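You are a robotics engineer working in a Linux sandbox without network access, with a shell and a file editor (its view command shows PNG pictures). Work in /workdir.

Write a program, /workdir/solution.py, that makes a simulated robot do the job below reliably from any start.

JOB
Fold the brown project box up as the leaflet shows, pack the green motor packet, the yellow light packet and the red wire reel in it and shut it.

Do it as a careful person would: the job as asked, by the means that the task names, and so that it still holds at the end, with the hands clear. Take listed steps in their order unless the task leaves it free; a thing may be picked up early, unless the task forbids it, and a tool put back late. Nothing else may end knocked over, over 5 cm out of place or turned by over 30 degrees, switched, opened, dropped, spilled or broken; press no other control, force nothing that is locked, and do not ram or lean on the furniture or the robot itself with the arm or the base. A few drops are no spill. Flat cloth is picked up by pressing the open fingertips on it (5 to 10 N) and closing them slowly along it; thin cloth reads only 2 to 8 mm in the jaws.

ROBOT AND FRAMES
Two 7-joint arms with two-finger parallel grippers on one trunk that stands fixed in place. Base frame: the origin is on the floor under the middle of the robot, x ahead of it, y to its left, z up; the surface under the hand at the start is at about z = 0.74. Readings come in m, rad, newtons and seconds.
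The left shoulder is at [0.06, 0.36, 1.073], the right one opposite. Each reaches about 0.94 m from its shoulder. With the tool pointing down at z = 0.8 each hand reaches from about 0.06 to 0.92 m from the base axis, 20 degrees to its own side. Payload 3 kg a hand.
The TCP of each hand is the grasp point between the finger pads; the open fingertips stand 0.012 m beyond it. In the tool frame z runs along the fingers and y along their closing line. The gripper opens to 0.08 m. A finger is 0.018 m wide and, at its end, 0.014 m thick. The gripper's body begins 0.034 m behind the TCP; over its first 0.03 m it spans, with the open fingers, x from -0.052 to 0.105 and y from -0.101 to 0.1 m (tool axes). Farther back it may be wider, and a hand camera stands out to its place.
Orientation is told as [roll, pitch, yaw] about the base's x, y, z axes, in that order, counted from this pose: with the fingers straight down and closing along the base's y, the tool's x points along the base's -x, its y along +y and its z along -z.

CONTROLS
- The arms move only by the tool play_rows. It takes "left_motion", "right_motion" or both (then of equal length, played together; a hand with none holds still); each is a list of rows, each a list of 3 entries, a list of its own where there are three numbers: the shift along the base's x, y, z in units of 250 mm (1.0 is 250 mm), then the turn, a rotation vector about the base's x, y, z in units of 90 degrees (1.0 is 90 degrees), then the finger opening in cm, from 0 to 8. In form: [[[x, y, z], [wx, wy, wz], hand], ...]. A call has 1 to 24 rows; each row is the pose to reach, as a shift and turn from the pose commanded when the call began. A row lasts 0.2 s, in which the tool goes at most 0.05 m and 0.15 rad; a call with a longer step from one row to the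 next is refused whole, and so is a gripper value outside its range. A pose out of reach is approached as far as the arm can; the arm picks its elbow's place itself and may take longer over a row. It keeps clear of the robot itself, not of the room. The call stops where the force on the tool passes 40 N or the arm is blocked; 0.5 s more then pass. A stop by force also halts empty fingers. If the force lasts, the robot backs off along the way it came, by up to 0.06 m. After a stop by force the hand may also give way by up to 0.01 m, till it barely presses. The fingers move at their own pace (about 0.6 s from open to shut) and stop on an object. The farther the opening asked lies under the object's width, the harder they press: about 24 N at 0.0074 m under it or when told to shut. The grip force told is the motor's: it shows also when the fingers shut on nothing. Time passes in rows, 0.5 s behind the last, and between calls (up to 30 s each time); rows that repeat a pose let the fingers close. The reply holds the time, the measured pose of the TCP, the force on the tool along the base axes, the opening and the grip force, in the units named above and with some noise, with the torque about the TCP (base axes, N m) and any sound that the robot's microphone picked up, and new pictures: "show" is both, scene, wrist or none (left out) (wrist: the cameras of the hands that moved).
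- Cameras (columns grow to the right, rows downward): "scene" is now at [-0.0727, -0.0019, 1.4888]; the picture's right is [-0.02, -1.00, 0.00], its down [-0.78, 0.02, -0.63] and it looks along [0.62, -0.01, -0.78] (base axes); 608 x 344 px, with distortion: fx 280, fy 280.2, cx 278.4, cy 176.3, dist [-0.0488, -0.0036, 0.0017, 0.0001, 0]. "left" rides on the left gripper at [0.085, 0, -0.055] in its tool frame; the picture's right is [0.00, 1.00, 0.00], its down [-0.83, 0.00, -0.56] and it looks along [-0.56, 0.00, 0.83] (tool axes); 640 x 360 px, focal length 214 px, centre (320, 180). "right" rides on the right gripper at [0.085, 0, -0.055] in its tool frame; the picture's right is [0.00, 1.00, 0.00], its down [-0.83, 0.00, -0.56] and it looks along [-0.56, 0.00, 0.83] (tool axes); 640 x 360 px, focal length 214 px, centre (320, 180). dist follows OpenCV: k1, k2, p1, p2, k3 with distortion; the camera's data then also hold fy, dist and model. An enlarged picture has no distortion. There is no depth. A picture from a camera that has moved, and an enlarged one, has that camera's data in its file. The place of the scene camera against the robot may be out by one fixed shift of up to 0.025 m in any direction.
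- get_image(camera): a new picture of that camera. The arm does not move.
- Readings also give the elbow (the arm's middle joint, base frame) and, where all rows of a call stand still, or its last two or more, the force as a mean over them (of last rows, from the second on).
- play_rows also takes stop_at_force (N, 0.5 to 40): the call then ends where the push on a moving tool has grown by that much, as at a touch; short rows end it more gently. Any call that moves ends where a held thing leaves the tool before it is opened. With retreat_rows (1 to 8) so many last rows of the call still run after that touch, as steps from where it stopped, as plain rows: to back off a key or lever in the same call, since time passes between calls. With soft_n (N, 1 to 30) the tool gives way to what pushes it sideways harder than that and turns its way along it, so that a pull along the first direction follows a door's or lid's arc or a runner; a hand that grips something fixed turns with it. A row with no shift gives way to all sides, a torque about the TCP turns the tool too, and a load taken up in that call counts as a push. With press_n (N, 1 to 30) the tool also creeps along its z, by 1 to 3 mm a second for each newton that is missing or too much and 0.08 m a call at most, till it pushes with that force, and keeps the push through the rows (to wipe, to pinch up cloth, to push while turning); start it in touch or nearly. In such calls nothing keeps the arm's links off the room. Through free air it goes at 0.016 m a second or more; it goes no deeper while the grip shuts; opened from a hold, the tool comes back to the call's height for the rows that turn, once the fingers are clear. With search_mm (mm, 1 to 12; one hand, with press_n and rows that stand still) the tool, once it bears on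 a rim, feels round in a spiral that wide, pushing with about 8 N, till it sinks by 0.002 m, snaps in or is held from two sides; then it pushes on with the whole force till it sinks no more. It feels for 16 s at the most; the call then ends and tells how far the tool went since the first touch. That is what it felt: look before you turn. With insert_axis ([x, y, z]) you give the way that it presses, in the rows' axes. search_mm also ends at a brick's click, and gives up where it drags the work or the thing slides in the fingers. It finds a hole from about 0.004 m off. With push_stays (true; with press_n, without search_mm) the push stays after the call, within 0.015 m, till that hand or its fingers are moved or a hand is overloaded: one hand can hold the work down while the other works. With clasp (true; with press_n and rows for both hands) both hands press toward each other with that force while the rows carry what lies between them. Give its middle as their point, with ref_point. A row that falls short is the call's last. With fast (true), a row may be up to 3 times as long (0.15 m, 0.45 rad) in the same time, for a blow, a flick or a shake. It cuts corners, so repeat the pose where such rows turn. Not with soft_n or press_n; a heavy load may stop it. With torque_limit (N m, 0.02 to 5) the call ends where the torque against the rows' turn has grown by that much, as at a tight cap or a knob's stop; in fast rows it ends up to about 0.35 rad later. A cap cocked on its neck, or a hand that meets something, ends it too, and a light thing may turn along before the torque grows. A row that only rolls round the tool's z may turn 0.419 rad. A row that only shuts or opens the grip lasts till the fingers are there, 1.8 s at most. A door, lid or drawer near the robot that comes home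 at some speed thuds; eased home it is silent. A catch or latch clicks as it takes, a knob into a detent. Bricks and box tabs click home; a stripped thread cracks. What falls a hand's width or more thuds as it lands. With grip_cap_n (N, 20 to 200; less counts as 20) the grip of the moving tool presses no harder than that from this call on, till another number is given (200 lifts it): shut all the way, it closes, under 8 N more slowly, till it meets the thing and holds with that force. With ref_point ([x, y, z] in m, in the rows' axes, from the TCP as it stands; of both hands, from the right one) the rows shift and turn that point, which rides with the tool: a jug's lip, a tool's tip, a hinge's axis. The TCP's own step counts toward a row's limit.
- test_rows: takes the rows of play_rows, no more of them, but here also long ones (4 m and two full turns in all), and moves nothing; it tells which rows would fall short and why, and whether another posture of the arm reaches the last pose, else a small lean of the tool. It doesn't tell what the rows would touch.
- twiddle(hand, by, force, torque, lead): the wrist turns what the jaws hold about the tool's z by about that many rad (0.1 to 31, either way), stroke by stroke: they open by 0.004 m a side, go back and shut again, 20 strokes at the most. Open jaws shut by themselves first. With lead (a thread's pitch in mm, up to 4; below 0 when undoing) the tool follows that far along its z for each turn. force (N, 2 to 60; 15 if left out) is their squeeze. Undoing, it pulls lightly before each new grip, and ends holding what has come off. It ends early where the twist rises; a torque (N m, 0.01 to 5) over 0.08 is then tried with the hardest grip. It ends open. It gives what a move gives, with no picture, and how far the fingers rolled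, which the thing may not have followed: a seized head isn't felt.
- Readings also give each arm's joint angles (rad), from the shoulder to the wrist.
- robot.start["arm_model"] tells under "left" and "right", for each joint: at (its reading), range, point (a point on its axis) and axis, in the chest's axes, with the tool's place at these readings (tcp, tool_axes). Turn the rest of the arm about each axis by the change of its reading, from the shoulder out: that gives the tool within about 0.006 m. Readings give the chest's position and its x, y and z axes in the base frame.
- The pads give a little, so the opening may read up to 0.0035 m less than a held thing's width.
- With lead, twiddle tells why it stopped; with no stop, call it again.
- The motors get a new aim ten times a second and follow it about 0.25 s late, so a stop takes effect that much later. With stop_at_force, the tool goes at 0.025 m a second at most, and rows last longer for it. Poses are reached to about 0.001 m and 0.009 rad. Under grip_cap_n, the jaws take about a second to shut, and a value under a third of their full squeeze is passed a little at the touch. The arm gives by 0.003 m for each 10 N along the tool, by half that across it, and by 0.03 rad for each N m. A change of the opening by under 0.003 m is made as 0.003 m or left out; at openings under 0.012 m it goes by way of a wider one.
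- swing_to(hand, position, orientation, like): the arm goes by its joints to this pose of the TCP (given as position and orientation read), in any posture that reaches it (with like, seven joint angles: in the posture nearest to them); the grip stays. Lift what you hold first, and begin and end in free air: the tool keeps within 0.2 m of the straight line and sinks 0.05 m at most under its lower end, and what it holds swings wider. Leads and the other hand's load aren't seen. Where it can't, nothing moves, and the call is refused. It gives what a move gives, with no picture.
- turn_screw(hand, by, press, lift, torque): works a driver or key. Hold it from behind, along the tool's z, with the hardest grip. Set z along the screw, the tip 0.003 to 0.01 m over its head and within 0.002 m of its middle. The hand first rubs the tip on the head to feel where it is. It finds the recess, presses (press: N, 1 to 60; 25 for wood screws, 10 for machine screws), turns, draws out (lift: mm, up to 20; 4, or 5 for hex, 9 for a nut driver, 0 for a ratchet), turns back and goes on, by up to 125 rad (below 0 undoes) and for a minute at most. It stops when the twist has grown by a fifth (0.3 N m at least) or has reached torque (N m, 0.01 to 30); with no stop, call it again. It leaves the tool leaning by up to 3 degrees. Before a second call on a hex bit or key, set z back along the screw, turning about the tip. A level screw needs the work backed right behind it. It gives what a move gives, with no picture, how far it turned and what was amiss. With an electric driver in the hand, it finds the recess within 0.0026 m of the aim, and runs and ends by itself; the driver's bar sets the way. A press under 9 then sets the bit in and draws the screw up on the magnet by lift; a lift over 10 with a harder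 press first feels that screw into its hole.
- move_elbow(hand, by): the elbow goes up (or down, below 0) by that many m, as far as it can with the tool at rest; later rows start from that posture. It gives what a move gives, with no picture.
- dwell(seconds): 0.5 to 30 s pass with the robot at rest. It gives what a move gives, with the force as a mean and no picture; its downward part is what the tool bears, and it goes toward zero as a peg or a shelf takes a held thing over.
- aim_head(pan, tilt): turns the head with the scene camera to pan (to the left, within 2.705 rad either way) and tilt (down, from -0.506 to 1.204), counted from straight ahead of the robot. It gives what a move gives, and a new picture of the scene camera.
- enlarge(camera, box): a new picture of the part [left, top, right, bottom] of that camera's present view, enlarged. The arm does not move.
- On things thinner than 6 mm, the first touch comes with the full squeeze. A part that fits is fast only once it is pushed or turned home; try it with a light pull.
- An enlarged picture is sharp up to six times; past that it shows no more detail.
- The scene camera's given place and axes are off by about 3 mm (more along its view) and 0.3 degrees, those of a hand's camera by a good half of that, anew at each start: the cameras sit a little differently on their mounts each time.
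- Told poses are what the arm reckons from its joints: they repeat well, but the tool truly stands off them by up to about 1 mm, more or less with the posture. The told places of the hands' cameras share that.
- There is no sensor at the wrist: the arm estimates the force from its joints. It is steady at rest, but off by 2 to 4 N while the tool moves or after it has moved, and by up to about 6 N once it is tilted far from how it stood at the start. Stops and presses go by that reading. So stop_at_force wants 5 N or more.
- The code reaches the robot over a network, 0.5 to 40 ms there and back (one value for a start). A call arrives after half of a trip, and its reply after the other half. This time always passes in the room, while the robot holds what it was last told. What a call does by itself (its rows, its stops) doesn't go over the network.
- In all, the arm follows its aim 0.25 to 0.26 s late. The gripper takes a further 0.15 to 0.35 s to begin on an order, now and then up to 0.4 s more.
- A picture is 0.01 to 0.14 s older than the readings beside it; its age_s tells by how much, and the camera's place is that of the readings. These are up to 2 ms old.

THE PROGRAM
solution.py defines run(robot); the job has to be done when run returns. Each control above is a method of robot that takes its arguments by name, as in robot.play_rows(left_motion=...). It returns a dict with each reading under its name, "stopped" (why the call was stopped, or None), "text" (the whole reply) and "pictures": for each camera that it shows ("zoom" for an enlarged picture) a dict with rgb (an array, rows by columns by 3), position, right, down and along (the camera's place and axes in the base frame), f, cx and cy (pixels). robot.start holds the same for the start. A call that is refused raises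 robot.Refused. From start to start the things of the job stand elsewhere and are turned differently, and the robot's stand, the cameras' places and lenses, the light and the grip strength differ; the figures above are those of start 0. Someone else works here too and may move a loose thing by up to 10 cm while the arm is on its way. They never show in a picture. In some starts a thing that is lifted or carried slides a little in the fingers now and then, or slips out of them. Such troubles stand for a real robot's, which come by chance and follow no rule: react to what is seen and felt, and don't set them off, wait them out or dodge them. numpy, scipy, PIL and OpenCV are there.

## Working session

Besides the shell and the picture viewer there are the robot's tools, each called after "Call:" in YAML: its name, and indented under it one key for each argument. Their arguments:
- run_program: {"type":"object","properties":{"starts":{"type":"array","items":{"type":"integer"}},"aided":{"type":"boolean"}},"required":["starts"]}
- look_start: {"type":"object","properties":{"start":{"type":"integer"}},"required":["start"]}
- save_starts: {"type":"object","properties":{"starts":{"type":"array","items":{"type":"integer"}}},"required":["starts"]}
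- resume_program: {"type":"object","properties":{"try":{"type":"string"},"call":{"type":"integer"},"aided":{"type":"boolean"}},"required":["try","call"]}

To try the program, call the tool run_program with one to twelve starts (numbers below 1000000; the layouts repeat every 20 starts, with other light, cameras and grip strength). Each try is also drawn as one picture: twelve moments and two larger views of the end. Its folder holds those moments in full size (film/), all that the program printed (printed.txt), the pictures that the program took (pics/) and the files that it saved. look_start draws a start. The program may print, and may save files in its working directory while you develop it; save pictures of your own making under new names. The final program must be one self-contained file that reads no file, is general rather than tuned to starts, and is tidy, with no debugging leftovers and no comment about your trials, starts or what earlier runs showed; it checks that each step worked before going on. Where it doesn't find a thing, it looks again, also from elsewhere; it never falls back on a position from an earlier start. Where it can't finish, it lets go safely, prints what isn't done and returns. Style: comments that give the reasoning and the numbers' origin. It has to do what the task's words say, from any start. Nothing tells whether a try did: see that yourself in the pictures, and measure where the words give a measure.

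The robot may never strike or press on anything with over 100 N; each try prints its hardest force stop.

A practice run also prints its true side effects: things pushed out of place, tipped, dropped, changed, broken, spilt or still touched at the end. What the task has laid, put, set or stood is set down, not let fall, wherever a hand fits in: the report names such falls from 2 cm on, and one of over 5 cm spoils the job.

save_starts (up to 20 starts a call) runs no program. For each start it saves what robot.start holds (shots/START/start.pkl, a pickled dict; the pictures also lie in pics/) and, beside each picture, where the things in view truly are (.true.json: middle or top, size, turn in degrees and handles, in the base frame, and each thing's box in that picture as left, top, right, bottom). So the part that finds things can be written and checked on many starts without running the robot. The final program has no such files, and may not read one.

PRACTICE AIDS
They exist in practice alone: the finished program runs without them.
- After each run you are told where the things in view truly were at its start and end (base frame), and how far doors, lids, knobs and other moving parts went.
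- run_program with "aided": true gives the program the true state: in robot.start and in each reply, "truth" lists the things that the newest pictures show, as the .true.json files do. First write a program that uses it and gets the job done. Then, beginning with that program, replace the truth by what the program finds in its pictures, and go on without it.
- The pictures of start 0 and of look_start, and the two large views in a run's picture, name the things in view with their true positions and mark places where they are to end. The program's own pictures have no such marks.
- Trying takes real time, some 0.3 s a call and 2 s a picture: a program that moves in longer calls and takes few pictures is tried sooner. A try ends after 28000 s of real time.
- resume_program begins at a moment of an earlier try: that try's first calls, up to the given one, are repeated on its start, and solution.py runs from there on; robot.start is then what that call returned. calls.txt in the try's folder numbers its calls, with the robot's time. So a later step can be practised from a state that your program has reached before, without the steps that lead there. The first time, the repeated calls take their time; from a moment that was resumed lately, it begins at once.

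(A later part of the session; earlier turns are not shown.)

```bash
cd /workdir; cat src/h_job.py
```

```text
# ---------------------------------------------------------------- the job

SWEEP = 262         # the turning blank reaches 207 from its middle, a packet 35 from its own; 20 to spare
GRIP = 7            # the fingertips' height over the underside of a thing that they hold


class Job(Folder):
    def __init__(self, robot):
        super().__init__(robot)
        self.top = self.edge = self.room = self.work = None

    def spot(self, item):
        """Finds the thing with the scene camera: where it last was, or else anywhere on the table."""
        def seek(near, within):
            self.found[item] = find_item(self.close_up(near[None], within), item, near, 1.6 * within)
            return self.found[item]
        if self.found.get(item) and seek(self.found[item].frame.c, 140):
            return self.found[item]
        self.stand_back()
        for x, y in sorted(((x, y) for x in (0, 250, -200) for y in (0, 300, -300)),
                           key=lambda at: abs(at[0]) * 3 + abs(at[1] - 200 * SIDE[item.hand])):
            if seek(self.box.point(0, MIDDLE) + [x, y, 0], 190):
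                return self.found[item]
        raise Upset(f'the {item.name} is not to be seen')

    def survey(self, number):
        self.find_box()
        self.calibrate()
        self.top = TopView(self.picture('scene'))
        self.edge, self.room = self.top.room(self.box, [self.spot(item).frame.c for item in ITEMS])
        # The hands reach out to these lines round the blank, and the near side's finger needs some table.
        lines = np.vstack([[0, MIDDLE] + 245 * unit(np.linspace(-40, 50, 12)).T]
                          + [np.linspace((-60, y), (110, y), 12) for y in (-270, 330)])
        places = self.top.xy[(self.top.xy[..., 0] > self.edge + 150) & (abs(self.top.xy[..., 1] + 50) < 100)]
        room = self.room[tuple(np.moveaxis(self.top.cell(places[:, None] + lines), -1, 0))]
        # Both arms work at ease round x = 500 and y = -40. Where x - y is under 500, the near wing
        # brings the left wrist too close to its shoulder.
        cost = (4 * np.maximum(25 - room.min(1), 0) + np.linalg.norm((places - [500, -40]) * [0.2, 0.1], axis=1)
                + 2 * np.maximum(500 - places @ [1, -1], 0))
        self.work = Frame(*places[cost.argmin()], 0)
        return True

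    def out_of_the_way(self, xy, spare=0):
        """Whether these places are clear of the turning blank and of the finger that raises the lid."""
        x, y = np.moveaxis(xy - self.work.c[:2], -1, 0)
        return ((abs(x) > 85 + spare) | (y < 0) | (y > 335 + spare)) & np.all(
            [np.linalg.norm(xy - frame.point(0, MIDDLE)[:2], axis=-1) > SWEEP + spare for frame in (self.box, self.work)], 0)

    def parking_place(self, item):
        xy = self.top.xy
        cost = np.linalg.norm(xy - self.found[item].frame.c[:2], axis=2) + 1000 * ~self.out_of_the_way(xy, 10)
        # The hand needs more room behind a thing than beside it: the leaflet stands high.
        cost += 20 * np.maximum(50 - np.minimum(self.room, np.roll(self.room, -20, 0)), 0)
        cost += 20 * np.maximum(self.edge + 45 - xy[..., 0], 0)
        # Pointing down, a hand reaches from 370 to 750 mm from its shoulder with ease.
        cost += 20 * np.maximum(abs(np.linalg.norm(xy - SHOULDER * [1, SIDE[item.hand]], axis=2) - 560) - 190, 0)
        for other in set(ITEMS) - {item}:
            cost += 20 * np.maximum(90 - np.linalg.norm(xy - self.found[other].frame.c[:2], axis=2), 0)
        return xy[np.unravel_index(cost.argmin(), cost.shape)]

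    def lower(self, hand, q, height):
        """Goes down onto q from that height, feeling its way. Returns by how much it was stopped short."""
        touched = self.arms.move(hand, [moved(q, z=z) for z in np.linspace(height, 0, 2 + int(height / 5))[1:]], stop_at_force=8)
        return self.arms.pose(hand).p[2] - q.p[2] if touched else 0

    def pick(self, item, high):
        """Takes the thing across its width and lifts it; the hand comes `high` over the table.
        Returns the hand and the thing's width."""
        found, hand = self.spot(item), item.hand
        if SIDE[hand] * found.frame.c[1] < -150:
            hand, = set(SIDE) - {hand}
        self.step_aside(*set(SIDE) - {hand})

        def over(z):
            # Of the two ways round, the one is taken that has the camera nearer the robot.
            turn = wrap(2 * found.frame.yaw, ACROSS[hand]) / 2 if found.size[0] > found.size[1] else ACROSS[hand]
            return Frame(*found.frame.c[:2], turn).pose(0, 0, z, 0, found.size[1] + 26)
        for _ in range(4):
            self.arms.travel(high, **{hand: over(60)})
            seen, before, high = find_item(self.picture(hand), item, found.frame.c, 150), found, 60
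            if not seen:
                self.step_aside(hand)
            found = self.found[item] = seen or self.spot(item)
            if np.linalg.norm(found.frame.c - before.frame.c) < 12:
                break
        self.arms.move(hand, [over(50), over(found.size[2] + 8)])
        if self.lower(hand, over(GRIP), found.size[2] + 8 - GRIP) > 4:
            raise Upset(f'the fingers came down on the {item.name}')
        self.arms.move(hand, [self.arms.aim[hand]._replace(o=0)])
        self.arms.move(hand, [moved(self.arms.aim[hand], z=z) for z in (0, 4, 12, 28)])
        if not -6 < self.arms.pose(hand).o - found.size[1] < 4:
            self.put(hand, over(GRIP)._replace(o=0), 28, 80)
            raise Upset(f'the fingers missed the {item.name}')
        return hand, found.size[1]

    def put(self, hand, q, height, opening):
        """Sets what the hand holds down at q, lets go and rises."""
        self.lower(hand, moved(q, z=-0.5), height)
        q = self.arms.aim[hand]._replace(o=opening)
        self.arms.move(hand, [q])
        self.arms.move(hand, [q] + [moved(q, z=z) for z in (5, 20, 55)])

    def make_room(self, number):
        for item in ITEMS:
            if not self.out_of_the_way(self.spot(item).frame.c[:2]):
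                hand, width = self.pick(item, 70)
                q = Frame(*self.parking_place(item), 0).pose(0, 0, GRIP, ACROSS[hand] / 2)
                self.arms.travel(35, **{hand: moved(q, z=14)})
                self.put(hand, q, 14, width + 20)
                self.found[item] = self.found[item]._replace(frame=Frame(*q.p[:2], 0))
        self.stand_back()
        return all(self.out_of_the_way(self.spot(item).frame.c[:2]) for item in ITEMS)

    def turn_blank(self, number):
        """Turns and slides the blank to its work place, squeezed between the backs of two fingers."""
        def hands(slid, turned, x, z):
            yaw = (1 - turned) * self.box.yaw
            middle = slid * self.work.point(0, MIDDLE) + (1 - slid) * self.box.point(0, MIDDLE)
            frame = Frame(*(middle - MIDDLE * about('z', yaw)[:, 1])[:2], yaw)
            return {hand: frame.pose(side * way * (x + BACK), 25 + 10 * side, z, ACROSS[hand], ly=12 * side, ref=(0, HALF * side))
                    for hand, side in SIDE.items()}

        def eased(steps):
            """Shares from 0 to 1 that set off and end gently, so that the arms keep in step."""
            return (1 - cosd(np.linspace(0, 180, 3 + int(steps))[1:])) / 2

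        def play(rows):
            self.arms.play({hand: [hands(*row)[hand] for row in rows] for hand in SIDE})
        self.look()
        way = 1 if self.box.yaw > 0 else -1
        self.arms.travel(90, **hands(0, 0, 143, 20))
        self.look()
        # The sides' edges lie at 131.5. Pressed in by 3.5 mm each and raised a little, they don't slip.
        play([(0, 0, 143, 8), (0, 0, 143, 3), (0, 0, 139, 1)] + [(0, 0, x, 0.3) for x in (135, 132, 130, 128)])
        # It slides first, so that the corners sweep where there is room.
        distance = np.linalg.norm(self.box.point(0, MIDDLE) - self.work.point(0, MIDDLE))
        play([(0, 0, 128, 2), (0, 0, 128, 4)] + [(share, 0, 128, 4) for share in eased(distance / 10)])
        play([(1, share, 128, 4) for share in eased(abs(self.box.yaw) / 5)])
        play([(1, 1, x, z) for x, z in ((128, 2), (128, 1), (132, 1), (138, 2), (138, 70))])
        self.box = self.work
        self.step_aside(*SIDE)
        self.look()
        return abs(self.box.yaw) < 7 and np.linalg.norm(self.box.c - self.work.c) < 12 + 4 * number

    def packed(self, item):
        """Whether the thing was last seen on the box's floor."""
        x, y, _ = self.box.local(self.found[item].frame.c)
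        return abs(x) < 65 and -35 < y < 42

    def pack(self, item, number):
        self.release()
        self.look()
        hand, width = self.pick(item, 70)
        # The open lid stands 150 mm high.
        high = 185 if hand == 'left' else 70
        self.arms.travel(high, **{hand: self.box.pose(*item.slot, high, ACROSS[hand])})
        self.look()
        q = self.box.pose(*item.slot, 3 + GRIP, ACROSS[hand])
        self.arms.move(hand, [moved(q, z=48)])
        self.put(hand, q, 48, width + 6)
        self.found[item] = find_item(self.picture(hand), item, q.p, 150, 3) or self.found[item]
        self.step_aside(hand, high=high)
        return self.packed(item)

    def steps(self):
        """(what, step, the creases that it moves), in the leaflet's order."""
        yield 'find the blank and the things', self.survey
        yield 'clear the table round the blank', self.make_room
        yield 'turn the blank', self.turn_blank
        for end in (1, -1):
            yield f'fold the {END[end]}side', partial(self.fold_side, end), END[end] + 'side'
        for end in END:
            yield f'fold the {END[end]}front ear', partial(self.fold_ear, end, -1), END[end] + 'front ear'
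        yield 'raise the front wall', self.raise_front_wall, 'front wall'
        yield 'lock the front wall', self.roll_front_wall, 'front wall', 'wall top', 'inner wall'
        for end in END:
            yield f'fold the {END[end]}back ear', partial(self.fold_ear, end, 1), END[end] + 'back ear'
        yield 'raise the back wall', self.raise_back_wall, 'lid', 'back wall'
        for end in END:
            yield f'fold the {END[end]}wing', partial(self.fold_wing, end), 'lid', 'back wall', END[end] + 'wing'
        yield 'fold the flap', self.fold_flap, 'lid', 'back wall', 'flap'
        for item in ITEMS:
            yield f'pack the {item.name}', partial(self.pack, item)
        yield 'shut the box', self.shut, 'lid', 'back wall'


def run(robot):
    job = Job(robot)
    steps = list(job.steps())
    try:
        while steps:
            job.attempt(*steps[0])
            steps.pop(0)
    except GiveUp:
        print('Not done: ' + '; '.join(step[0] for step in steps) + '.')
        job.let_go()
    try:
        job.stand_back()
    except Upset as trouble:
        print(f'The hands could not stand back: {trouble}.')
```

```bash
cd /workdir; cat src/f_bench.py; cat src/a_base.py
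```

```text
# ---------------------------------------------------------------- keeping track

class Bench:
    """What is known of the box and the things, and the looks and holds that keep it true."""

    def __init__(self, robot):
        self.arms = Arms(robot)
        self.fix = {camera: np.zeros(6) for camera in ('scene', *SIDE)}
        self.scene = self.table_hue = None
        self.box = Frame(550, 0, 0)     # only says where to look first: in front of the robot
        self.angles, self.locked = {}, set()
        self.found = {}
        self.held = None                # (hand, spot on the box, the hand's pose, the box's frame)

    def picture(self, camera):
        return View(self.arms.call('get_image', camera=camera)['pictures'][camera], self.fix[camera])

    def close_up(self, points, margin):
        """An enlarged scene picture that holds these points and `margin` mm around them."""
        uv, size = self.scene.project(points, self.fix['scene']), np.array(self.scene.light.shape[::-1])
        half = size * min(0.5, ((np.ptp(uv, axis=0) / 2 + margin * self.scene.scale(points.mean(0))) / size).max())
        middle = np.clip((uv.min(0) + uv.max(0)) / 2, half, size - half)
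        box = [int(v) for v in np.r_[middle - half, middle + half]]
        return View(self.arms.call('enlarge', camera='scene', box=box)['pictures']['zoom'], self.fix['scene'])

    def stand_back(self):
        """Both hands go where they hide least of the table, higher than the open lid."""
        self.arms.travel(200, **{hand: Frame(450, 400 * side, 0).pose(0, 0, 230, ACROSS[hand], 80)
                                 for hand, side in SIDE.items()})

    def step_aside(self, *hands, high=70):
        """These hands go to their own sides of the box, out of the camera's and each other's way."""
        x, y, _ = self.box.point(0, MIDDLE)
        places = {hand: Frame(max(x - 20, 430), y, 0).pose(0, 290 * SIDE[hand], 100, ACROSS[hand], 80) for hand in hands}
        self.arms.travel(high, **places)
        # Once the blank is turned the elbows have to stay out, or the wrists would meet over the box.
        for hand in hands:
            if abs(self.box.yaw) < 20 and not 90 < self.arms.elbow_out(hand) < 260:
                self.arms.spread(hand)
                self.arms.travel(100, **{hand: places[hand]})

    def find_box(self):
        """Seeks the box all over the table."""
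        self.stand_back()
        self.scene = self.picture('scene')
        top = TopView(self.scene)
        box, share = top.box(self.angles, self.box.point(0, MIDDLE))
        if share < 0.55:
            raise Upset('the box is not to be seen')
        self.table_hue = top.table_hue
        self.box = self.box_view(box, 70).place(box, self.angles, self.loose(), (25, 15, 8, 4))[0]
        return top

    def calibrate(self):
        """Fits the three cameras' mounts, and the flat blank's place, to five pictures of the blank.

        The scene camera may be out by 25 mm, the hands' by 2 mm; as each hand looks from two
        directions, its own error doesn't pass for a shift of the blank."""
        def scene_picture():
            return 'scene', self.close_up(np.vstack(box_solids(self.box, {})), 40)
        middle = Frame(*self.box.point(0, MIDDLE)[:2], 0)
        views = [scene_picture()]
        for x, y, turn in ((0, 110, 90), (-90, 130, 0)):
            self.arms.travel(220, **{hand: middle.pose(x, side * y, 220, -side * turn, 80) for hand, side in SIDE.items()})
            self.arms.wait(0.5)
            views += [(hand, self.picture(hand)) for hand in SIDE]
        # A second scene picture shows whether the blank lay still meanwhile.
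        self.stand_back()
        views.append(scene_picture())
        first = {camera: 3 + 6 * k for k, camera in enumerate(self.fix)}
        x, shares = align([(view, view.brown, lambda x, k=first[camera]: x[k:k + 6]) for camera, view in views],
                          lambda x: box_solids(Frame(*x[:3]), {}), [*self.box.c[:2], self.box.yaw] + [0] * 18,
                          [30, 30, 5] + [14] * 3 + [0.004] * 3 + ([1.5] * 3 + [0.002] * 3) * 2, (35, 25, 15, 8, 4, 3, 3))
        if shares.min() < 0.45:
            raise Upset('the pictures of the blank disagree')
        self.box = Frame(*x[:3])
        self.fix = {camera: x[k:k + 6] for camera, k in first.items()}

    def loose(self):
        return [name for name in self.angles if name not in self.locked]

    def box_view(self, frame, margin=25):
        return BoxView(self.close_up(np.vstack(box_solids(frame, self.angles)), margin), self.table_hue)

    def look(self, *creases):
        """Takes the box's place, and the angles of these creases, from a close-up."""
        self.follow()
        seen, box, angles = self.box_view(self.box, 45 if creases else 25), self.box, dict(self.angles)
        for reaches in ((10, 6) if self.held else (20, 10, 6), (4, 3)):
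            for name in creases:
                angles = seen.crease(box, angles, name)
            box, share = seen.place(box, angles, self.loose(), reaches)
        # A box that is held can't have gone far. Another one has if 20 cm2 are amiss.
        if not self.held and (share < 0.25 or seen.misfit(box, angles, slack=4) > 2000):
            raise Upset('the box is not where it was')
        self.angles = angles
        if share >= 0.25:
            self.box = box
            if self.held:
                self.held = (*self.held[:2], self.arms.pose(self.held[0]), box)

    def follow(self):
        """The hand that holds the box gives way by some mm to the other's push, and the box with it."""
        if self.held:
            hand, _, then, box = self.held
            now = self.arms.pose(hand)
            turn = np.degrees(rotvec(now.R @ then.R.T)[2])
            self.box = Frame(*(now.p + about('z', turn) @ (box.c - then.p))[:2], box.yaw + turn)

    def hold(self, hand, x, y, lean, o=80, top=3):
        """Pins the box with both fingertips on a level face at height `top`.

        The wrist leans away from the other hand's work. An aim 8.5 mm too deep presses with some 22 N."""
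        spot = (x, y, lean)
        if self.held and self.held[:2] == (hand, spot):
            return

        def pose(z):
            return self.box.pose(x, y, top + z, ACROSS[hand], o, ly=lean, ref=(0, HALF * np.sign(lean)))
        self.release()
        self.arms.travel(62, **{hand: pose(14)})
        self.look()
        self.arms.move(hand, [pose(z) for z in (10, 4, 2, 0, -2, -4, -6, -7.5, -8.5, -8.5)])
        if self.arms.lag(hand)[2] < 4:
            raise Upset('the fingers found nothing to hold down')
        self.held = (hand, spot, self.arms.pose(hand), self.box)
        self.look()

    def release(self, back=0):
        """The holding hand eases off, rises and goes `back` to its own side."""
        if self.held:
            self.follow()
            hand, self.held = self.held[0], None
            q = self.arms.aim[hand]
            self.arms.move(hand, [moved(q, z=z) for z in (2, 5, 8, 12)] + [moved(q, y=SIDE[hand] * back, z=20 + back / 8)])

    def let_go(self):
        """Frees both hands after an upset, the holding one last."""
        holder, self.held = self.held and self.held[0], None
        for hand in sorted(SIDE, key=lambda hand: hand == holder):
            for _ in range(3):
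                self.arms.sync(hand)
                q = self.arms.aim[hand]._replace(o=min(80, self.arms.pose(hand).o + 12))
                try:
                    self.arms.move(hand, [q] * 2 + [moved(q, z=z) for z in (3, 10, max(10, TABLE + 110 - q.p[2]))])
                    break
                except Upset:
                    continue

    def attempt(self, what, step, *creases, tries=4):
        """Repeats step(number of the try) till it reports that it has worked."""
        upset = False
        for number in range(tries):
            try:
                if upset:
                    self.let_go()
                    self.find_box()
                    self.look(*creases)
                upset = False
                if step(number):
                    return
                print(f'Not yet able to {what}.')
            except Upset as trouble:
                print(f'While trying to {what}: {trouble}.')
                upset = True
        raise GiveUp(what)


"""Folds the project box, packs the two packets and the reel in it and shuts it.

Lengths are in mm and angles in degrees. The box frame has its origin on the table under the
middle of the box's floor, X along the front wall, Y toward the lid and Z up. The blank is first
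turned so that its lid lies to the robot's left: then one hand can hold it down while the other
folds. Card springs back to about 0.6 of the angle that it was held at, so every flap that has
to stand by itself is bent well past its place and held there for a while.
"""
import re
from collections import namedtuple
from functools import partial

import cv2
import numpy as np
from scipy import ndimage
from scipy.spatial.transform import Rotation

TABLE = 740.0       # the table's height as given; the fingers feel for it where a mm matters


class Upset(Exception):
    """A move was stopped, or something is not where it was taken to be: look again and retry."""


class GiveUp(Exception):
    """The job cannot be carried on."""


# ---------------------------------------------------------------- geometry

def sind(a):
    return np.sin(np.radians(a))


def cosd(a):
    return np.cos(np.radians(a))


def unit(a):
    return np.array([cosd(a), sind(a)])


def wrap(a, middle=0.0):
    return (a - middle + 180) % 360 - 180 + middle


def finer(path, parts):
    """The path with each leg cut into so many parts."""
    return [row for a, b in zip(path, path[1:]) for row in np.linspace(a, b, parts, endpoint=False)] + [path[-1]]


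def matrix(rotvec):
    return Rotation.from_rotvec(rotvec).as_matrix()


def rotvec(R):
    return Rotation.from_matrix(R).as_rotvec()


def about(axis, a):
    return matrix(np.radians(a) * np.eye(3)['xyz'.index(axis)])


DOWN = np.diag([-1.0, 1.0, -1.0])   # the tool's axes at orientation zero
Pose = namedtuple('Pose', 'p R o')  # point between the fingertips, tool axes, opening


def moved(q, x=0.0, y=0.0, z=0.0):
    return q._replace(p=q.p + [x, y, z])


class Frame:
    """An upright frame on the table."""

    def __init__(self, x, y, yaw):
        self.c = np.array([x, y, TABLE])
        self.yaw = wrap(yaw)
        self.R = about('z', yaw)

    def point(self, x, y, z=0.0):
        return self.c + self.R @ [x, y, z]

    def place(self, points):
        return self.c + points @ self.R.T

    def local(self, points):
        return (points - self.c) @ self.R

    def pose(self, x, y, z, heading, o=0.0, lx=0.0, ly=0.0, ref=(0.0, 0.0)):
        """A hand pointing down, turned to `heading`, its wrist leaning by lx toward X and by ly
        toward Y. The fingertip point that lies `ref` (along X, Y) off their middle is at x, y, z."""
        lean = self.R @ about('x', -ly) @ about('y', lx)
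        return Pose(self.point(x, y, z) - lean @ [*ref, 0.0], lean @ about('z', heading) @ DOWN, o)
```

```bash
cd /workdir; cat src/g_fold.py
```

```text
# ---------------------------------------------------------------- folding

END = {-1: 'near ', 1: 'far '}
CREEP = 11          # s; a crease that is kept bent goes on setting, with a time constant of 4 s


def outer_face(angle, radius):
    """(distance beyond the crease, height) of a point on the outside of a panel at this angle."""
    return radius * unit(angle) + 1.5 * unit(angle - 90) + [0, 1.5]


class Folder(Bench):
    """The leaflet's steps. Each looks at what it has done and tells whether that will do; where
    a crease only falls a little short, each further try is content with a little less."""

    def press_edge(self, hand, pose, length, number):
        """Slides the finger along the table onto a panel's edge till it lags by 4.4 mm: with these
        10 N the edge rises with it by friction. Returns how much farther out the edge was felt.

        pose(u, z) puts the lower edge of the finger's back u beyond the crease and z over the table."""
        # The finger has to pass over the table and still meet the 3 mm edge, and its height is only
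        # known to 1 mm: so each try takes another.
        low = (0.8, 0.3, 1.3, 0.6)[number % 4]
        outward, felt = pose(1, 0).p - pose(0, 0).p, 0.0
        self.arms.move(hand, [pose(length + u, low + z) for u, z in (
            (8, 6), (8, 3), (8, 1.5), (7, 0.7), (5, 0.3), (2, 0), (0, 0), (-2, 0), (-4, 0), (-6, 0))])
        for _ in range(3):
            excess = self.arms.lag(hand) @ outward - 4.4
            if abs(excess) < 0.9:
                break
            # A quarter of any push goes into the hand that holds the box.
            before, felt = felt, max(-5, felt + np.clip(excess / 0.75, -5, 5))
            self.arms.move(hand, [pose(length - 6 + u, low) for u in ((before + felt) / 2, felt)])
        return felt

    def fold_side(self, end, number):
        name = END[end] + 'side'
        self.hold('left', 0, 112, 22)

        def pose(u, z):
            return self.box.pose(end * (89 + u), 28, z, 90, ly=-15, ref=(-end * BACK, -HALF))
        self.arms.travel(62, right=pose(50, 14))
        if self.angles.get(name, 0) < 12:
            # A first lift by the edge leaves a gap under it. The finger keeps its pressure as the arm
            # is stiffer upward than sideways: it cuts the arc by up to 9.5 mm.
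            felt = self.press_edge('right', pose, 42, number)
            self.arms.move('right', [pose(42 * cosd(a) - cut + felt, 0.4 + 40 * sind(a)) for a, cut in (
                (3, 6), (7, 6.5), (12, 7.5), (18, 8.5), (25, 9.5), (32, 9.5), (40, 8.5), (46, 7.5))]
                + [pose(44 + felt, 25), pose(48 + max(felt, 0), 12)])
            self.follow()
        # The finger goes into that gap and pushes the side over by its face, 10 mm below the edge.
        # The ears' roots meet the floor at 145 degrees. An aim of 165 presses on with 15 N, which
        # gains the 148 that leave the side upright, and bends the ears back a little.
        self.arms.move('right', [pose(*row) for row in ((47, 4.5), (44, 2.5), (39, 2.5), (36, 3.5))]
                       + [pose(42 * cosd(a) - 4, 42 * sind(a) - 8.6) for a in (25, 37, 50, 62)] + [pose(7, 31.4)]
                       + [pose(*outer_face(a, 32)) for a in (95, 110, 125, 138, 148, 154, 160, 164)])
        self.arms.wait(CREEP)
        self.arms.move('right', [pose(*outer_face(a, 32)) for a in (120, 95)] + [pose(25, 34), pose(35, 60)])
        self.step_aside('right')
        self.angles.update({END[end] + 'front ear': -12, END[end] + 'back ear': -12})
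        self.look(name)
        return self.angles[name] > 84 - 2 * number

    def fold_ear(self, end, wall, number):
        """wall: -1 for the front, 1 for the back."""
        name, hand = END[end] + ('front ear' if wall < 0 else 'back ear'), 'right' if wall < 0 else 'left'
        if wall < 0:
            self.hold('left', 0, 112, 22)
        else:
            self.hold('right', 0, -54, -33, top=46)

        def push(a, o=20, off=0):
            """The outer finger on the outside of the ear, 40 mm from its crease. Pushed low, the
            ear doesn't take its side along."""
            clear = 1.5 + off + BACK / 2 * abs(cosd(a)) + HALF * abs(sind(a))
            x, y = [91, 53] + 40 * unit(a + 90) + clear * unit(a)
            return self.box.pose(end * (x - BACK / 2 - o / 2), wall * y, 7, ACROSS[hand], o)

        def inner(x, y, z, o):
            """The inner finger's pad at x."""
            return self.box.pose(end * (x + o / 2), wall * y, z, ACROSS[hand], o)
        self.arms.travel(62, **{hand: push(0, 50, 30)})
        self.arms.move(hand, [push(0, 50, 12), push(0, 50), push(15, 44), push(30, 36), push(45, 28)]
                       + [push(a) for a in (60, 78, 96, 114, 128, 100)])
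        # Then the fingers slide on astride the side and pinch the ear toward it, to 155 degrees.
        self.arms.move(hand, [inner(*row) for row in (
            (30, 75, 12, 20), (35, 102, 20, 40), (58, 104, 24, 56), (58, 85, 24, 56), (58, 65, 24, 56),
            (56, 45, 24, 56), (60, 26, 24, 50), (66, 25, 24, 36), (70, 25, 24, 20), (70, 25, 24, 20))])
        self.arms.wait(6)
        # They leave along the ear's own arc, so as not to drag the side out of true.
        self.arms.move(hand, [inner(*row) for row in ((60, 28, 24, 30), (50, 45, 24, 41), (48, 70, 24, 46), (48, 70, 60, 46))])
        self.step_aside(hand)
        self.angles[name] = 90
        self.look(name)
        return self.angles[name] > 78 - 4 * number

    def raise_front_wall(self, number):
        """The front wall, its top and the inner wall rise as one flap, 88 mm long."""
        self.hold('left', 0, 30, 17)

        def pose(u, z, roll=0):
            """The hand rolls back as the flap rises, or its body would meet it."""
            return self.box.pose(0, -56.6 - u, z, 0, ly=-roll, ref=(0, BACK))
        self.arms.travel(62, right=pose(96.4, 14))
        if self.angles.get('front wall', 0) < 8:
            felt = self.press_edge('right', pose, 88.4, number)
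            self.arms.move('right', [pose((83.4 + felt + min(a, 15) / 8) * cosd(a), 0.4 + 84.4 * sind(a), max(0, a - 15) / 2)
                                     for a in (2, 4, 7, 11, 15, 20, 26, 32, 39)])
            self.arms.wait(4)
            self.arms.move('right', [pose(84, 45, 10), pose(96, 35, 6), pose(96, 8)])
            self.follow()
        # The ears don't stop this wall, and past upright it would wedge the sides apart.
        self.arms.move('right', [pose(94, 4), pose(92.5, 2.4), pose(85.5, 1.9), pose(82.5, 2.4)] + [
            pose(*radius * unit(a), min(a / 1.5, 12 + a / 4)) for a, radius in (
                (5, 81), (12, 80), (20, 79), (30, 77), (42, 74), (54, 71), (66, 68), (78, 66), (90, 64))])
        self.arms.wait(6)
        self.arms.move('right', [pose(45, 60, 28), pose(80, 55, 20)])
        self.step_aside('right')
        self.angles.update({'wall top': 10, 'inner wall': 0})
        self.look('front wall')
        return self.angles['front wall'] > 35

    def roll_front_wall(self, number):
        """Rolls the inner wall over the ears and presses its two tabs into the floor's slots."""
        self.hold('left', 0, 82, 28)

        def leading(y, z, back=BACK):
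            return self.box.pose(0, y, z, 0, 40, ly=-22, ref=(0, 20 + back))

        def curled(wall, curl):
            """On the inner wall, 29 mm out, where the wall top takes 0.56 of the curl."""
            u, z = 43 * unit(wall) + 6.9 * unit(wall + 0.56 * curl) + outer_face(wall + curl, 29)
            return leading(-56.6 - u, z)

        def astride(o, z, roll=0):
            """The outer pad on the front wall."""
            return self.box.pose(0, -58.6, z - o * sind(roll), 0, o, ly=-roll, ref=(0, -o / 2))

        def above(z, o=0):
            return self.box.pose(0, -53, z, 0, o)
        self.arms.travel(70, right=moved(curled(30, 10), y=-15))
        self.arms.move('right', [curled(*row) for row in (
            (30, 10), (45, 12), (60, 14), (72, 16), (82, 20), (88, 30), (90, 45), (90, 58))])
        # The leading finger's tip takes the inner wall down into the box...
        self.arms.move('right', [leading(y, z, 0) for y, z in ((-27, 59), (-24, 54), (-23, 49), (-23, 44), (-24, 39), (-26, 34))])
        self.angles.update({'front wall': 90, 'wall top': 70, 'inner wall': 60})
        # ...where the other hand has to make room for this one to come upright.
        self.release(back=100)
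        # The tabs are longer than the wall is high: the pinch drags the inner wall up as it closes.
        self.arms.move('right', [astride(*row) for row in (
            (40, 29, 16), (40, 23, 9), (37, 17, 3), (36, 10), (32, 7), (26, 7), (26, 7), (21, 9), (21, 9), (16, 11),
            (16, 11), (12, 13), (12, 13), (8, 14), (8, 14), (0, 14), (0, 14), (0, 14))], pinching=True)
        self.arms.move('right', [astride(0, z) for z in (12, 10, 8, 6, 4.5, 3, 2, 1, 0, 0, 0, 3, 5)], pinching=True)
        # The shut fingers then press on the wall top, 8 mm too deep, for 24 N.
        self.arms.move('right', [above(6, 30)] * 3 + [above(25, 30), above(60, 30)] + [above(60)] * 3, pinching=True)
        self.arms.move('right', [above(z) for z in (54, 51, 49, 47, 45, 43, 41, 39, 38, 38, 38)])
        self.arms.move('right', [above(z) for z in (42, 48, 62)])
        if self.arms.clicks < 2:
            self.step_aside('right')
            self.look('front wall')
            return False
        self.angles.update({'front wall': 90, 'wall top': 88, 'inner wall': 91})
        self.angles.update({end + name: 90 for end in END.values() for name in ('side', 'front ear')})
        self.locked = {name for name in self.angles if 'back' not in name}
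        return True

    def raise_back_wall(self, number):
        """The back wall, the lid and its flap rise as one, 180 mm long."""
        self.hold('right', 0, -54, -33, top=46)

        def pose(u, z, roll=0):
            return self.box.pose(0, 56.6 + u, z, 0, ly=roll, ref=(0, -BACK))

        def under(wall, lid, press=0):
            """The flap's edge lies 12 mm up the finger's back, which is pressed into it by `press`."""
            slope = wall + lid
            roll = np.clip(0.6 * (slope - 6), 0, 33)
            return pose(*43 * unit(wall) + outer_face(slope, 137.7 + felt - press) - 12 * unit(max(slope, 90 - roll)), roll)
        wall, lid, felt = self.angles.get('back wall', 0), self.angles.get('lid', 0), 0
        if wall + lid < 6:
            self.arms.travel(62, left=pose(188.7, 14))
            felt = self.press_edge('left', pose, 180.7, number)
            self.arms.move('left', [pose((175.2 + felt) * cosd(a), 0.4 + 176 * sind(a), max(0, a - 12) / 2)
                                    for a in (1, 2, 4, 7, 11, 15, 20, 26, 32)])
            self.arms.wait(4)
            self.arms.move('left', [pose(165, 80, 10), pose(182, 60, 6), pose(192, 30), pose(192, 10)])
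            self.follow()
            wall, lid = 0, 6
        else:
            self.arms.travel(190, left=under(wall, lid, -25))
        # The card doesn't slide on the finger, so the finger's path decides which crease bends. Left
        # to itself, the lid's crease would take half as much as the wall's.
        self.arms.move('left', [under(wall, lid, press) for press in (-8, -2, 1, 3)]
                       + [under(wall + t * (85 - wall), lid + 6 + 30 * t, 3 - 3 * t) for t in np.linspace(0, 1, 14)])
        self.arms.wait(6)
        self.arms.move('left', [under(85 - 45 * t, lid + 36 - 30 * t) for t in (0.25, 0.5, 0.75, 1, 1.2)])
        self.step_aside('left')
        self.angles.update({'back wall': 47, 'lid': 20})
        self.look('lid', 'back wall')
        return self.angles['back wall'] > 36 - 2 * number

    def riding(self, name, angles, point, turn, o, tilt=0):
        """The pose of a hand that lies along the flat lid with its fingertips' middle at `point`, closes
        across it and points at its crease, and is then folded up with that panel."""
        R, t = folded({**self.angles, **angles})[name]
        return Pose(self.box.place(R @ point + t),
                    self.box.R @ R @ about('x', -90) @ about('y', tilt) @ about('z', turn) @ DOWN, o)

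    def fold_wing(self, end, number):
        """The wings don't guide themselves into the box, so they have to stay past upright."""
        name = END[end] + 'wing'
        self.hold('right', 0, -54, -33, top=46)
        wall, lid, wing = (self.angles.get(crease, 0) for crease in ('back wall', 'lid', name))

        def gripping(a, o, back=0):
            point = [end * (106 + back * sind(22)), 162 + back * cosd(22), 1.5]
            return self.riding(name, {name: a}, point, 90 * end - 90, o, 22 * end)

        def pinch(u, z, drawn=1, back=0):
            """The front pad's corner u beyond the crease and z over the lid's back, the rear pad's behind
            the lid, which is `drawn` forward. The hand leans out by 33 degrees, so that it clears the flap."""
            across = np.clip(u + 21, 0, 42)
            roll, o = np.degrees(np.arctan2(across / cosd(33), z)), np.hypot(across / cosd(33), z)
            x, y = [84.7 + u - across / 2, 179] + HALF * cosd(roll) * unit(-33) + back * unit(57)
            q, full = (self.riding('lid', {'back wall': wall + 16 * share, 'lid': lid + 9 * share},
                                   [end * x, y, z / 2 - HALF * sind(roll)], end * roll - 180, o, 33 * end) for share in (drawn, 1))
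            return q._replace(R=full.R)
        beside = self.box.pose(end * 140, 200, 125, -90, 50)
        self.arms.travel(70, left=beside)
        if end < 0:
            # Here the hand points along the forearm, where the wrist may flip, unless the elbow is low.
            self.arms.call('move_elbow', hand='left', by=1.25 - self.arms.readings['left_elbow'][2])
        if wing < 40:
            # The lid gives way to a push, but not to a twist.
            self.arms.move('left', [gripping(wing, 50, back) for back in (45, 20, 0)] + [gripping(wing, 0)])
            self.arms.move('left', [gripping(a, 0) for a in np.linspace(wing, 102, 15)], pinching=True)
            self.arms.wait(4)
            self.arms.move('left', [gripping(a, 0) for a in (88, 74, 60)], pinching=True)
            self.arms.move('left', [gripping(60, 26)] * 3 + [gripping(60, 26, back) for back in (15, 45)], pinching=True)
        # A finger is in the way of more, so a pinch has to do the rest. A push on the wing's face would draw
        # the lid off the rear finger: up to upright the pad pushes the wing's edge, 36 mm out.
        self.arms.move('left', [pinch(30, 37, -0.5, back) for back in (45, 20, 0)] + [pinch(30, 37, drawn) for drawn in (0, 0.5, 1)])
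        path = [(20, 37), (14, 37), (8, 37), (2, 36), (-4, 31), (-9, 25), (-14, 19), (-18, 15), (-21 - number, 12.2)]
        self.arms.move('left', [pinch(*row) for row in finer(path, 2) + path[-1:] * 3], pinching=True)
        self.arms.wait(CREEP)
        self.arms.move('left', [pinch(*row) for row in (
            (-18, 18), (-12, 27), (-4, 34), (8, 37), (20, 37), (20, 37, 0), (20, 37, -0.5), (20, 37, -0.5, 45))] + [beside], pinching=True)
        self.step_aside('left')
        self.angles[name] = 94
        self.look('lid', 'back wall', name)
        return self.angles[name] > 88 - number

    def fold_flap(self, number):
        """The flap springs halfway back: against the front wall, that spring will keep the lid shut."""
        self.hold('right', 0, -54, -33, top=46)
        wall, flap = self.angles['back wall'], self.angles.get('flap', 0)
        # The lid is drawn back to 40 degrees meanwhile, so that the hand needn't lean so far.
        back = max(wall + self.angles['lid'] - 40, 0)

        def gripping(share, o, rest, out=0):
            """The flap is bent by that share of the way from its angle at `rest` to 94 degrees."""
            return self.riding('flap', {'back wall': wall - share * back, 'flap': rest + share * (94 - rest)},
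                               [0, 213 + out, 1.5], 0, o)
        self.arms.travel(190, left=gripping(0, 50, flap, 45))
        self.arms.move('left', [gripping(0, 50, flap, 20), gripping(0, 50, flap), gripping(0, 0, flap)])
        self.arms.move('left', [gripping(share, 0, flap) for share in np.linspace(0, 1, 15)], pinching=True)
        self.arms.wait(CREEP)
        self.arms.move('left', [gripping(share, 0, 55) for share in np.linspace(1, 0, 7)], pinching=True)
        self.arms.move('left', [gripping(0, 30, 55, out) for out in (0, 0, 0, 15, 45)], pinching=True)
        self.step_aside('left', high=190)
        self.angles['flap'] = 55
        self.look('lid', 'back wall', 'flap')
        return self.angles['flap'] > 40

    def shut(self, number):
        """The left hand brings the lid down while the right one tucks the flap in."""
        def span(radius, a, roll=37):
            """The leading finger on the lid. The other one, 62 mm behind, is beside the back wall."""
            back = BACK * np.clip((180 - a - roll) / 4, 0, 1)
            return self.box.pose(-22, *on_lid(radius, a), 0, 62, ly=roll, ref=(0, -31 - back))

        def clamp(a, roll=37):
            """As span, with the trailing finger on the back wall, which the lid's spring would push out."""
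            return span((0.5 - 62 * cosd(roll) - 1.5 * sind(a)) / cosd(a), a, roll)

        def coming(y, z):
            return self.box.pose(-22, y, z, 0, 62, ly=35, ref=(0, -31 - BACK))

        def tuck(y, z):
            return self.box.pose(36, y, z, 90, 80, ly=-25, ref=(0, HALF))

        def seam(z):
            return self.box.pose(0, -47, z, 90, 80)
        self.step_aside('left')
        self.hold('right', 0, -54, -45, top=46)
        self.arms.travel(100, left=coming(215, 100))
        self.arms.move('left', [coming(170, 100), coming(130, 108), coming(100, 122), coming(75, 128)]
                       + [span(*row) for row in ((82, 100), (76, 110), (70, 118), (68, 122), (66, 126), (64.5, 130),
                                                 (63, 134), (62.5, 138), (62, 141))] + [clamp(144), clamp(147)])
        self.arms.wait(5)
        self.angles.update({'back wall': 91, 'lid': 55})
        self.release(back=45)
        # The fingertips bend the flap in till its edge is past the front wall, and go down with it.
        self.arms.move('right', [tuck(-80, 100), tuck(-59, 101)])
        path = finer([(148, -57, 90), (148, -53, 86), (149, -48, 80), (150, -43, 76), (152, -39.5, 72),
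                      (157, -39, 63), (162, -39.5, 56), (166, -41, 55), (169, -44, 55)], 3)
        self.arms.play({'left': [clamp(a + 1) for a, _, _ in path], 'right': [tuck(y, z) for _, y, z in path]})
        self.arms.move('right', [tuck(-52, 56), tuck(-64, 58), tuck(-144, 75)])
        self.arms.move('left', [clamp(172, 35), clamp(174, 32), clamp(175, 30)])
        self.arms.wait(6)
        q = self.arms.aim['left']
        self.arms.move('left', [moved(q, y=y, z=z) for y, z in ((2, 1), (5, 4), (8, 12), (20, 45))])
        self.step_aside('left')
        self.angles.update({'back wall': 88, 'lid': 86, 'flap': 90})
        self.look('lid')
        if self.angles['lid'] < 76:
            return False
        # Nothing stops the lid at the rim, so the fingers press on its edge and the wall top at once.
        self.arms.travel(75, right=seam(70))
        self.arms.move('right', [seam(z) for z in (62, 56, 52, 49, 47, 45, 43, 42)])
        self.arms.wait(CREEP)
        self.arms.move('right', [seam(z) for z in (44, 47, 52, 70)])
        self.step_aside('right')
        self.look('lid')
        return self.angles['lid'] > 83 - number


def on_lid(radius, a):
    """(Y, Z) on the outside of the lid when the back wall is upright; a is 180 when it is shut."""
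    return [56, 43] + outer_face(a, radius)
```

```bash
cd /workdir; cat src/e_arms.py; cat src/c_model.py
```

```text
# ---------------------------------------------------------------- the arms

TIP = 12.0          # the fingertips stand this far beyond the TCP
HALF = 8.7          # half a finger's width
BACK = 13.7         # from a finger's pad to its back
SIDE = {'left': 1, 'right': -1}
ACROSS = {'left': -90, 'right': 90}     # closing along X, the camera away from the other hand
SHOULDER = np.array([60, 360])          # the left one's x and y
# From the arm model: a hand's joints at its own side of the table, with the elbow 160 mm out.
ELBOW_OUT = np.radians([-89, 30, 87, 149, -50, 41, -51])


def heading(hand, R):
    """A tool's turn about the vertical, within that wrist's range, and its lean."""
    axis = np.cross([0, 0, -1], R[:, 2])
    lean = matrix(axis * np.arctan2(np.linalg.norm(axis), -R[2, 2]) / max(np.linalg.norm(axis), 1e-9))
    x = -(lean.T @ R)[:, 0]
    return wrap(np.degrees(np.arctan2(x[1], x[0])), -80 * SIDE[hand]), lean


def tcp(q):
    return q.p - TIP * q.R[:, 2]


class Arms:
    """Plays lists of poses. `aim` is what each hand was last told: where it presses on
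    something, it lags behind that by 1 mm for each 2 to 3 N."""

    def __init__(self, robot):
        self.robot, self.readings = robot, dict(robot.start)
        self.aim = {hand: self.pose(hand) for hand in SIDE}
        self.clicks = 0

    def call(self, control, **arguments):
        try:
            reply = getattr(self.robot, control)(**arguments)
        except self.robot.Refused as refusal:
            raise Upset(f'{control} was refused: {refusal}')
        self.readings.update(reply)
        self.clicks += sum(line.count('click') for line in reply['text'].split('\n') if line.startswith('heard'))
        return reply

    def wait(self, seconds):
        self.call('dwell', seconds=seconds)

    def pose(self, hand):
        R = Rotation.from_euler('xyz', self.readings[hand + '_orientation']).as_matrix() @ DOWN
        return Pose(1000 * np.array(self.readings[hand + '_position']) + TIP * R[:, 2], R,
                    1000 * self.readings[hand + '_opening'])

    def lag(self, hand):
        return self.pose(hand).p - self.aim[hand].p

    def sync(self, hand):
        self.aim[hand] = self.pose(hand)._replace(o=self.aim[hand].o)

    def rows(self, ways):
        """The hands' ways, cut into equally many rows of at most 40 mm and 0.13 rad."""
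        rows = {hand: [self.aim[hand]] for hand in ways}
        for k in range(max(map(len, ways.values()))):
            legs = {hand: (rows[hand][-1], way[min(k, len(way) - 1)]) for hand, way in ways.items()}
            count = 1 + int(max(max(np.linalg.norm(b.p - a.p) / 40.01, np.linalg.norm(rotvec(b.R @ a.R.T)) / 0.13)
                                for a, b in legs.values()))
            for hand, (a, b) in legs.items():
                rows[hand] += [Pose(a.p + t * (b.p - a.p), matrix(t * rotvec(b.R @ a.R.T)) @ a.R, b.o)
                               for t in np.arange(1, count + 1) / count]
        return {hand: poses[1:] for hand, poses in rows.items()}

    def play(self, ways, pinching=False, **options):
        """Takes each hand through its poses; tells whether a touch that was asked for ended that.

        Card that slides between `pinching` fingers is reported as lost, which is no harm."""
        rows = self.rows(ways)
        while all(rows.values()):
            motions = {hand + '_motion': [[list((tcp(q) - tcp(self.aim[hand])) / 250),
                                           list(rotvec(q.R @ self.aim[hand].R.T) / (np.pi / 2)),
                                           float(np.clip(q.o / 10, 0, 8))] for q in poses[:24]]
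                       for hand, poses in rows.items()}
            stop = self.call('play_rows', **motions, **options)['stopped']
            row = re.search(r'row (\d+)', stop or '')
            done = max(int(row[1]), 1) if row else 24
            for hand, poses in rows.items():
                self.aim[hand], rows[hand] = poses[:done][-1], poses[done:]
                if stop:
                    self.sync(hand)
                elif np.linalg.norm(self.lag(hand)) > 14:
                    raise Upset(f'the {hand} hand fell short of its aim')
            if stop and 'left the tool' in stop:
                if not pinching:
                    raise Upset('the hand lost what it held')
                rows = self.rows({hand: poses or [self.aim[hand]] for hand, poses in rows.items()})
            elif stop and 'stop_at_force' in options:
                return True
            elif stop:
                raise Upset(stop)
        return False

    def move(self, hand, poses, **options):
        return self.play({hand: poses}, **options)

    def elbow_out(self, hand):
        """How far the elbow stands out to its own side of the line from the shoulder to the hand."""
        shoulder = SHOULDER * [1, SIDE[hand]]
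        (x, y), (u, v) = self.pose(hand).p[:2] - shoulder, 1000 * np.array(self.readings[hand + '_elbow'][:2]) - shoulder
        return SIDE[hand] * (x * v - y * u) / np.hypot(x, y)

    def spread(self, hand):
        """Swings the elbow out. At this reach the upper arm stands upright, so it can get there from
        any posture, and short swings keep the hand within some 20 mm of its place."""
        q = Frame(600, 400 * SIDE[hand], 0).pose(0, 0, 240, ACROSS[hand], 80)
        self.travel(100, **{hand: q})
        for share in (1 / 4, 1 / 3, 1 / 2, 1):
            joints = np.array(self.readings[hand + '_joint angles'])
            self.call('swing_to', hand=hand, position=list(tcp(q) / 1000),
                      orientation=list(Rotation.from_matrix(q.R @ DOWN).as_euler('xyz')),
                      like=list(joints + share * (ELBOW_OUT - joints)))

    def way(self, hand, goal, high):
        """Up to `high` over the table, across, and down to the goal; the wrist turns within its range."""
        start = self.aim[hand]
        (turn, lean), (end_turn, end_lean) = heading(hand, start.R), heading(hand, goal.R)
        a, b = (np.maximum(q.p, [-np.inf, -np.inf, TABLE + high]) for q in (start, goal))
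        return [start._replace(p=a)] + [
            Pose(a + t * (b - a), matrix(t * rotvec(end_lean @ lean.T)) @ lean
                 @ about('z', turn + t * (end_turn - turn)) @ DOWN, goal.o) for t in (1 / 3, 2 / 3, 1)] + [goal]

    def travel(self, high, **goals):
        self.play({hand: self.way(hand, goal, high) for hand, goal in goals.items()})
        # In free air a hand can only lag where a stop has changed its aim.
        for hand in goals:
            if np.linalg.norm(self.lag(hand)) > 3:
                self.move(hand, [self.aim[hand]] * 2)
            if np.linalg.norm(self.lag(hand)) > 3:
                self.sync(hand)
                self.move(hand, [goals[hand]])


# ---------------------------------------------------------------- the blank

def whole(*half):
    """An outline from its right half."""
    return np.array([*half, *[(-x, y) for x, y in half[::-1]]], float)


def panels():
    """name: (parent, a point of the crease, the crease's direction, convex outline) of the flat
    blank, measured in rectified close-ups. The card is 3 thick and bends about its middle."""
    found = {'floor': (None, (0, 0), (1, 0), whole((89, -56.6), (89, 56.6))),
             'front wall': ('floor', (0, -56.6), (-1, 0), whole((90.3, -99.6), (90.3, -56.6))),
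             'wall top': ('front wall', (0, -99.6), (-1, 0), whole((86.5, -106.5), (86.5, -99.6))),
             'inner wall': ('wall top', (0, -106.5), (-1, 0), whole((83.7, -145.5), (86.5, -106.5))),
             'back wall': ('floor', (0, 56.6), (1, 0), whole((89, 56.6), (89, 99.6))),
             'lid': ('back wall', (0, 99.6), (1, 0), whole((84.7, 99.6), (84.7, 202.7))),
             'flap': ('lid', (0, 202.7), (1, 0), whole((79, 202.7), (67, 237.3)))}
    for s, end in ((-1, 'near '), (1, 'far ')):
        for name, parent, point, axis, outline in (
                ('side', 'floor', (89, 0), (0, -s), ((89, -53), (131.5, -53), (131.5, 53), (89, 53))),
                ('front ear', end + 'side', (0, -53), (-1, 0),
                 ((93, -53), (93, -107.6), (121, -107.6), (130, -87), (130, -53))),
                ('back ear', end + 'side', (0, 53), (1, 0),
                 ((93, 53), (130, 53), (130, 86), (120.5, 103.5), (93, 103.5))),
                ('tab', 'inner wall', (0, -145.5), (-1, 0), ((32, -145.5), (34, -148.7), (66, -148.7), (68, -145.5))),
                ('wing', 'lid', (84.7, 0), (0, -s),
                 ((84.7, 105), (98, 111.5), (110, 128), (120, 146.5), (120, 183), (84.7, 196)))):
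            found[end + name] = (parent, (s * point[0], point[1]), axis, np.array(outline, float) * [s, 1])
    return found


PANELS = panels()


def folded(angles):
    """name: (R, t) that takes a panel from the flat blank to its place at these crease angles."""
    placed = {None: (np.eye(3), np.zeros(3))}
    for name, (parent, point, axis, _) in PANELS.items():
        R, t = placed[parent]
        turn = matrix(np.radians(angles.get(name, 0.0)) * np.array([*axis, 0.0]))
        point = np.array([*point, 1.5])
        placed[name] = (R @ turn, R @ (point - turn @ point) + t)
    return placed


def slab(outline, height):
    return np.array([[x, y, z] for z in (0.0, height) for x, y in outline])


def silhouette(view, solids):
    cover = np.zeros(view.light.shape, np.uint8)
    for corners in solids:
        uv = np.clip(view.project(corners), -5000, 5000)
        cv2.fillConvexPoly(cover, cv2.convexHull(np.round(16 * uv).astype(np.int32)), 1, shift=4)
    return cover


def rim(view, solids):
    """Points along the joint silhouette of convex solids, given by their corners.

    Each is (solid, corner, next corner, share of the way between them) and comes with its
    outward normal in the picture."""
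    points, normals, pixels = [], [], []
    for k, corners in enumerate(solids):
        uv = np.clip(view.project(corners), -5000, 5000)
        hull = cv2.convexHull(uv.astype(np.float32), returnPoints=False).ravel()
        for i, j in zip(hull, np.roll(hull, -1)):
            along = uv[j] - uv[i]
            count = int(np.linalg.norm(along) / 5)
            for share in (np.arange(count) + 0.5) / max(count, 1):
                points.append((k, i, j, share))
                normals.append(np.array([along[1], -along[0]]) / np.linalg.norm(along))
                pixels.append(uv[i] + share * along)
    points, normals, pixels = np.reshape(points, (-1, 4)), np.reshape(normals, (-1, 2)), np.reshape(pixels, (-1, 2))
    cover = silhouette(view, solids).astype(np.float32)
    free = np.all([view.sample(cover, pixels + d * normals) < 0.1 for d in (2.5, 5, 8)], 0)
    return points[free], normals[free]


def on_rim(points, solids):
    first = np.cumsum([0] + [len(s) for s in solids])[points[:, 0].astype(int)]
    corners, share = np.vstack(solids), points[:, 3:]
    return corners[first + points[:, 1].astype(int)] * (1 - share) + corners[first + points[:, 2].astype(int)] * share


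def edge_offsets(image, uv, normals, reach, contrast):
    """How far along each normal `image` falls most steeply; nan where it falls by less than
    `contrast`, as where a hand is in the way."""
    steps = np.arange(-reach - 3, reach + 3.01, 0.5)
    across = normals[:, ::-1] * [1, -1]
    profile = np.mean([View.sample(image, (uv + t * across)[:, None] + steps[:, None] * normals[:, None])
                       for t in (-2, 0, 2)], 0)
    seen = ~np.isnan(profile).any(1)
    profile = np.nan_to_num(profile)
    slope = -ndimage.gaussian_filter1d(profile, 2, axis=1, order=1, mode='nearest')
    rows, at = np.arange(len(uv)), slope[:, 6:-6].argmax(1) + 6
    before, peak, after = (slope[rows, at + d] for d in (-1, 0, 1))
    fine = np.clip((after - before) / (2 * np.maximum(2 * peak - before - after, 1e-9)), -1, 1)
    seen &= (profile[rows, at - 6] - profile[rows, at + 6] > contrast) & (peak >= np.maximum(before, after))
    return np.where(seen, steps[at] + 0.5 * fine, np.nan)


def align(views, shape, start, spread, reaches, contrast=0.17):
    """Moves a model onto the edges in pictures (robust Gauss-Newton).

    views: (view, image that is high on the thing, its camera's fix as a function of the unknowns).
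    shape: the model's solids as a function of the unknowns, which are held to `start` by `spread`.
    reaches: how far edges are sought in each round, in mm.
    Returns the unknowns and, for each view, the share of the rim that has an edge within 1.5 mm."""
    start, spread = np.array(start, float), np.array(spread, float)
    x = start.copy()
    for reach in reaches:
        nudged = [x + 0.01 * d for d in np.diag(spread)]
        solids, others = shape(x), [shape(y) for y in nudged]
        rows, misses = [], []
        for view, image, fix in views:
            view.fix = fix(x)
            points, normals = rim(view, solids)
            if not len(points):
                return x, np.zeros(len(views))
            places = on_rim(points, solids)
            uv, scale = view.project(places), view.scale(places.mean(0))
            misses.append(edge_offsets(image, uv, normals, max(2.5, round(reach * scale)), contrast) / scale)
            rows.append(np.transpose([((view.project(on_rim(points, s), fix(y)) - uv) * normals).sum(1)
                                      for s, y in zip(others, nudged)]) / (0.01 * scale))
        # Neighbouring points share their errors: a picture is worth some 60 measurements to 1 mm.
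        worth = np.concatenate([~np.isnan(miss) * min(1, 60 / len(miss)) for miss in misses])
        J, miss, step = np.vstack(rows), np.nan_to_num(np.concatenate(misses)), np.zeros(len(x))
        for soft in (reach, reach / 2, reach / 4, reach / 4):
            weight = worth / (1 + ((miss - J @ step) / max(soft, 0.8)) ** 2) ** 2
            step = np.linalg.solve(J.T @ (weight[:, None] * J) + np.eye(len(x)),
                                   J.T @ (weight * miss) - (x - start) / spread)
        x = x + step * spread
    return x, np.array([np.mean(abs(miss - J @ step) < 1.5) for miss, J in zip(misses, rows)])


def box_solids(frame, angles):
    placed = folded(angles)
    return [frame.place(slab(panel[3], 3.0) @ placed[name][0].T + placed[name][1]) for name, panel in PANELS.items()]
```

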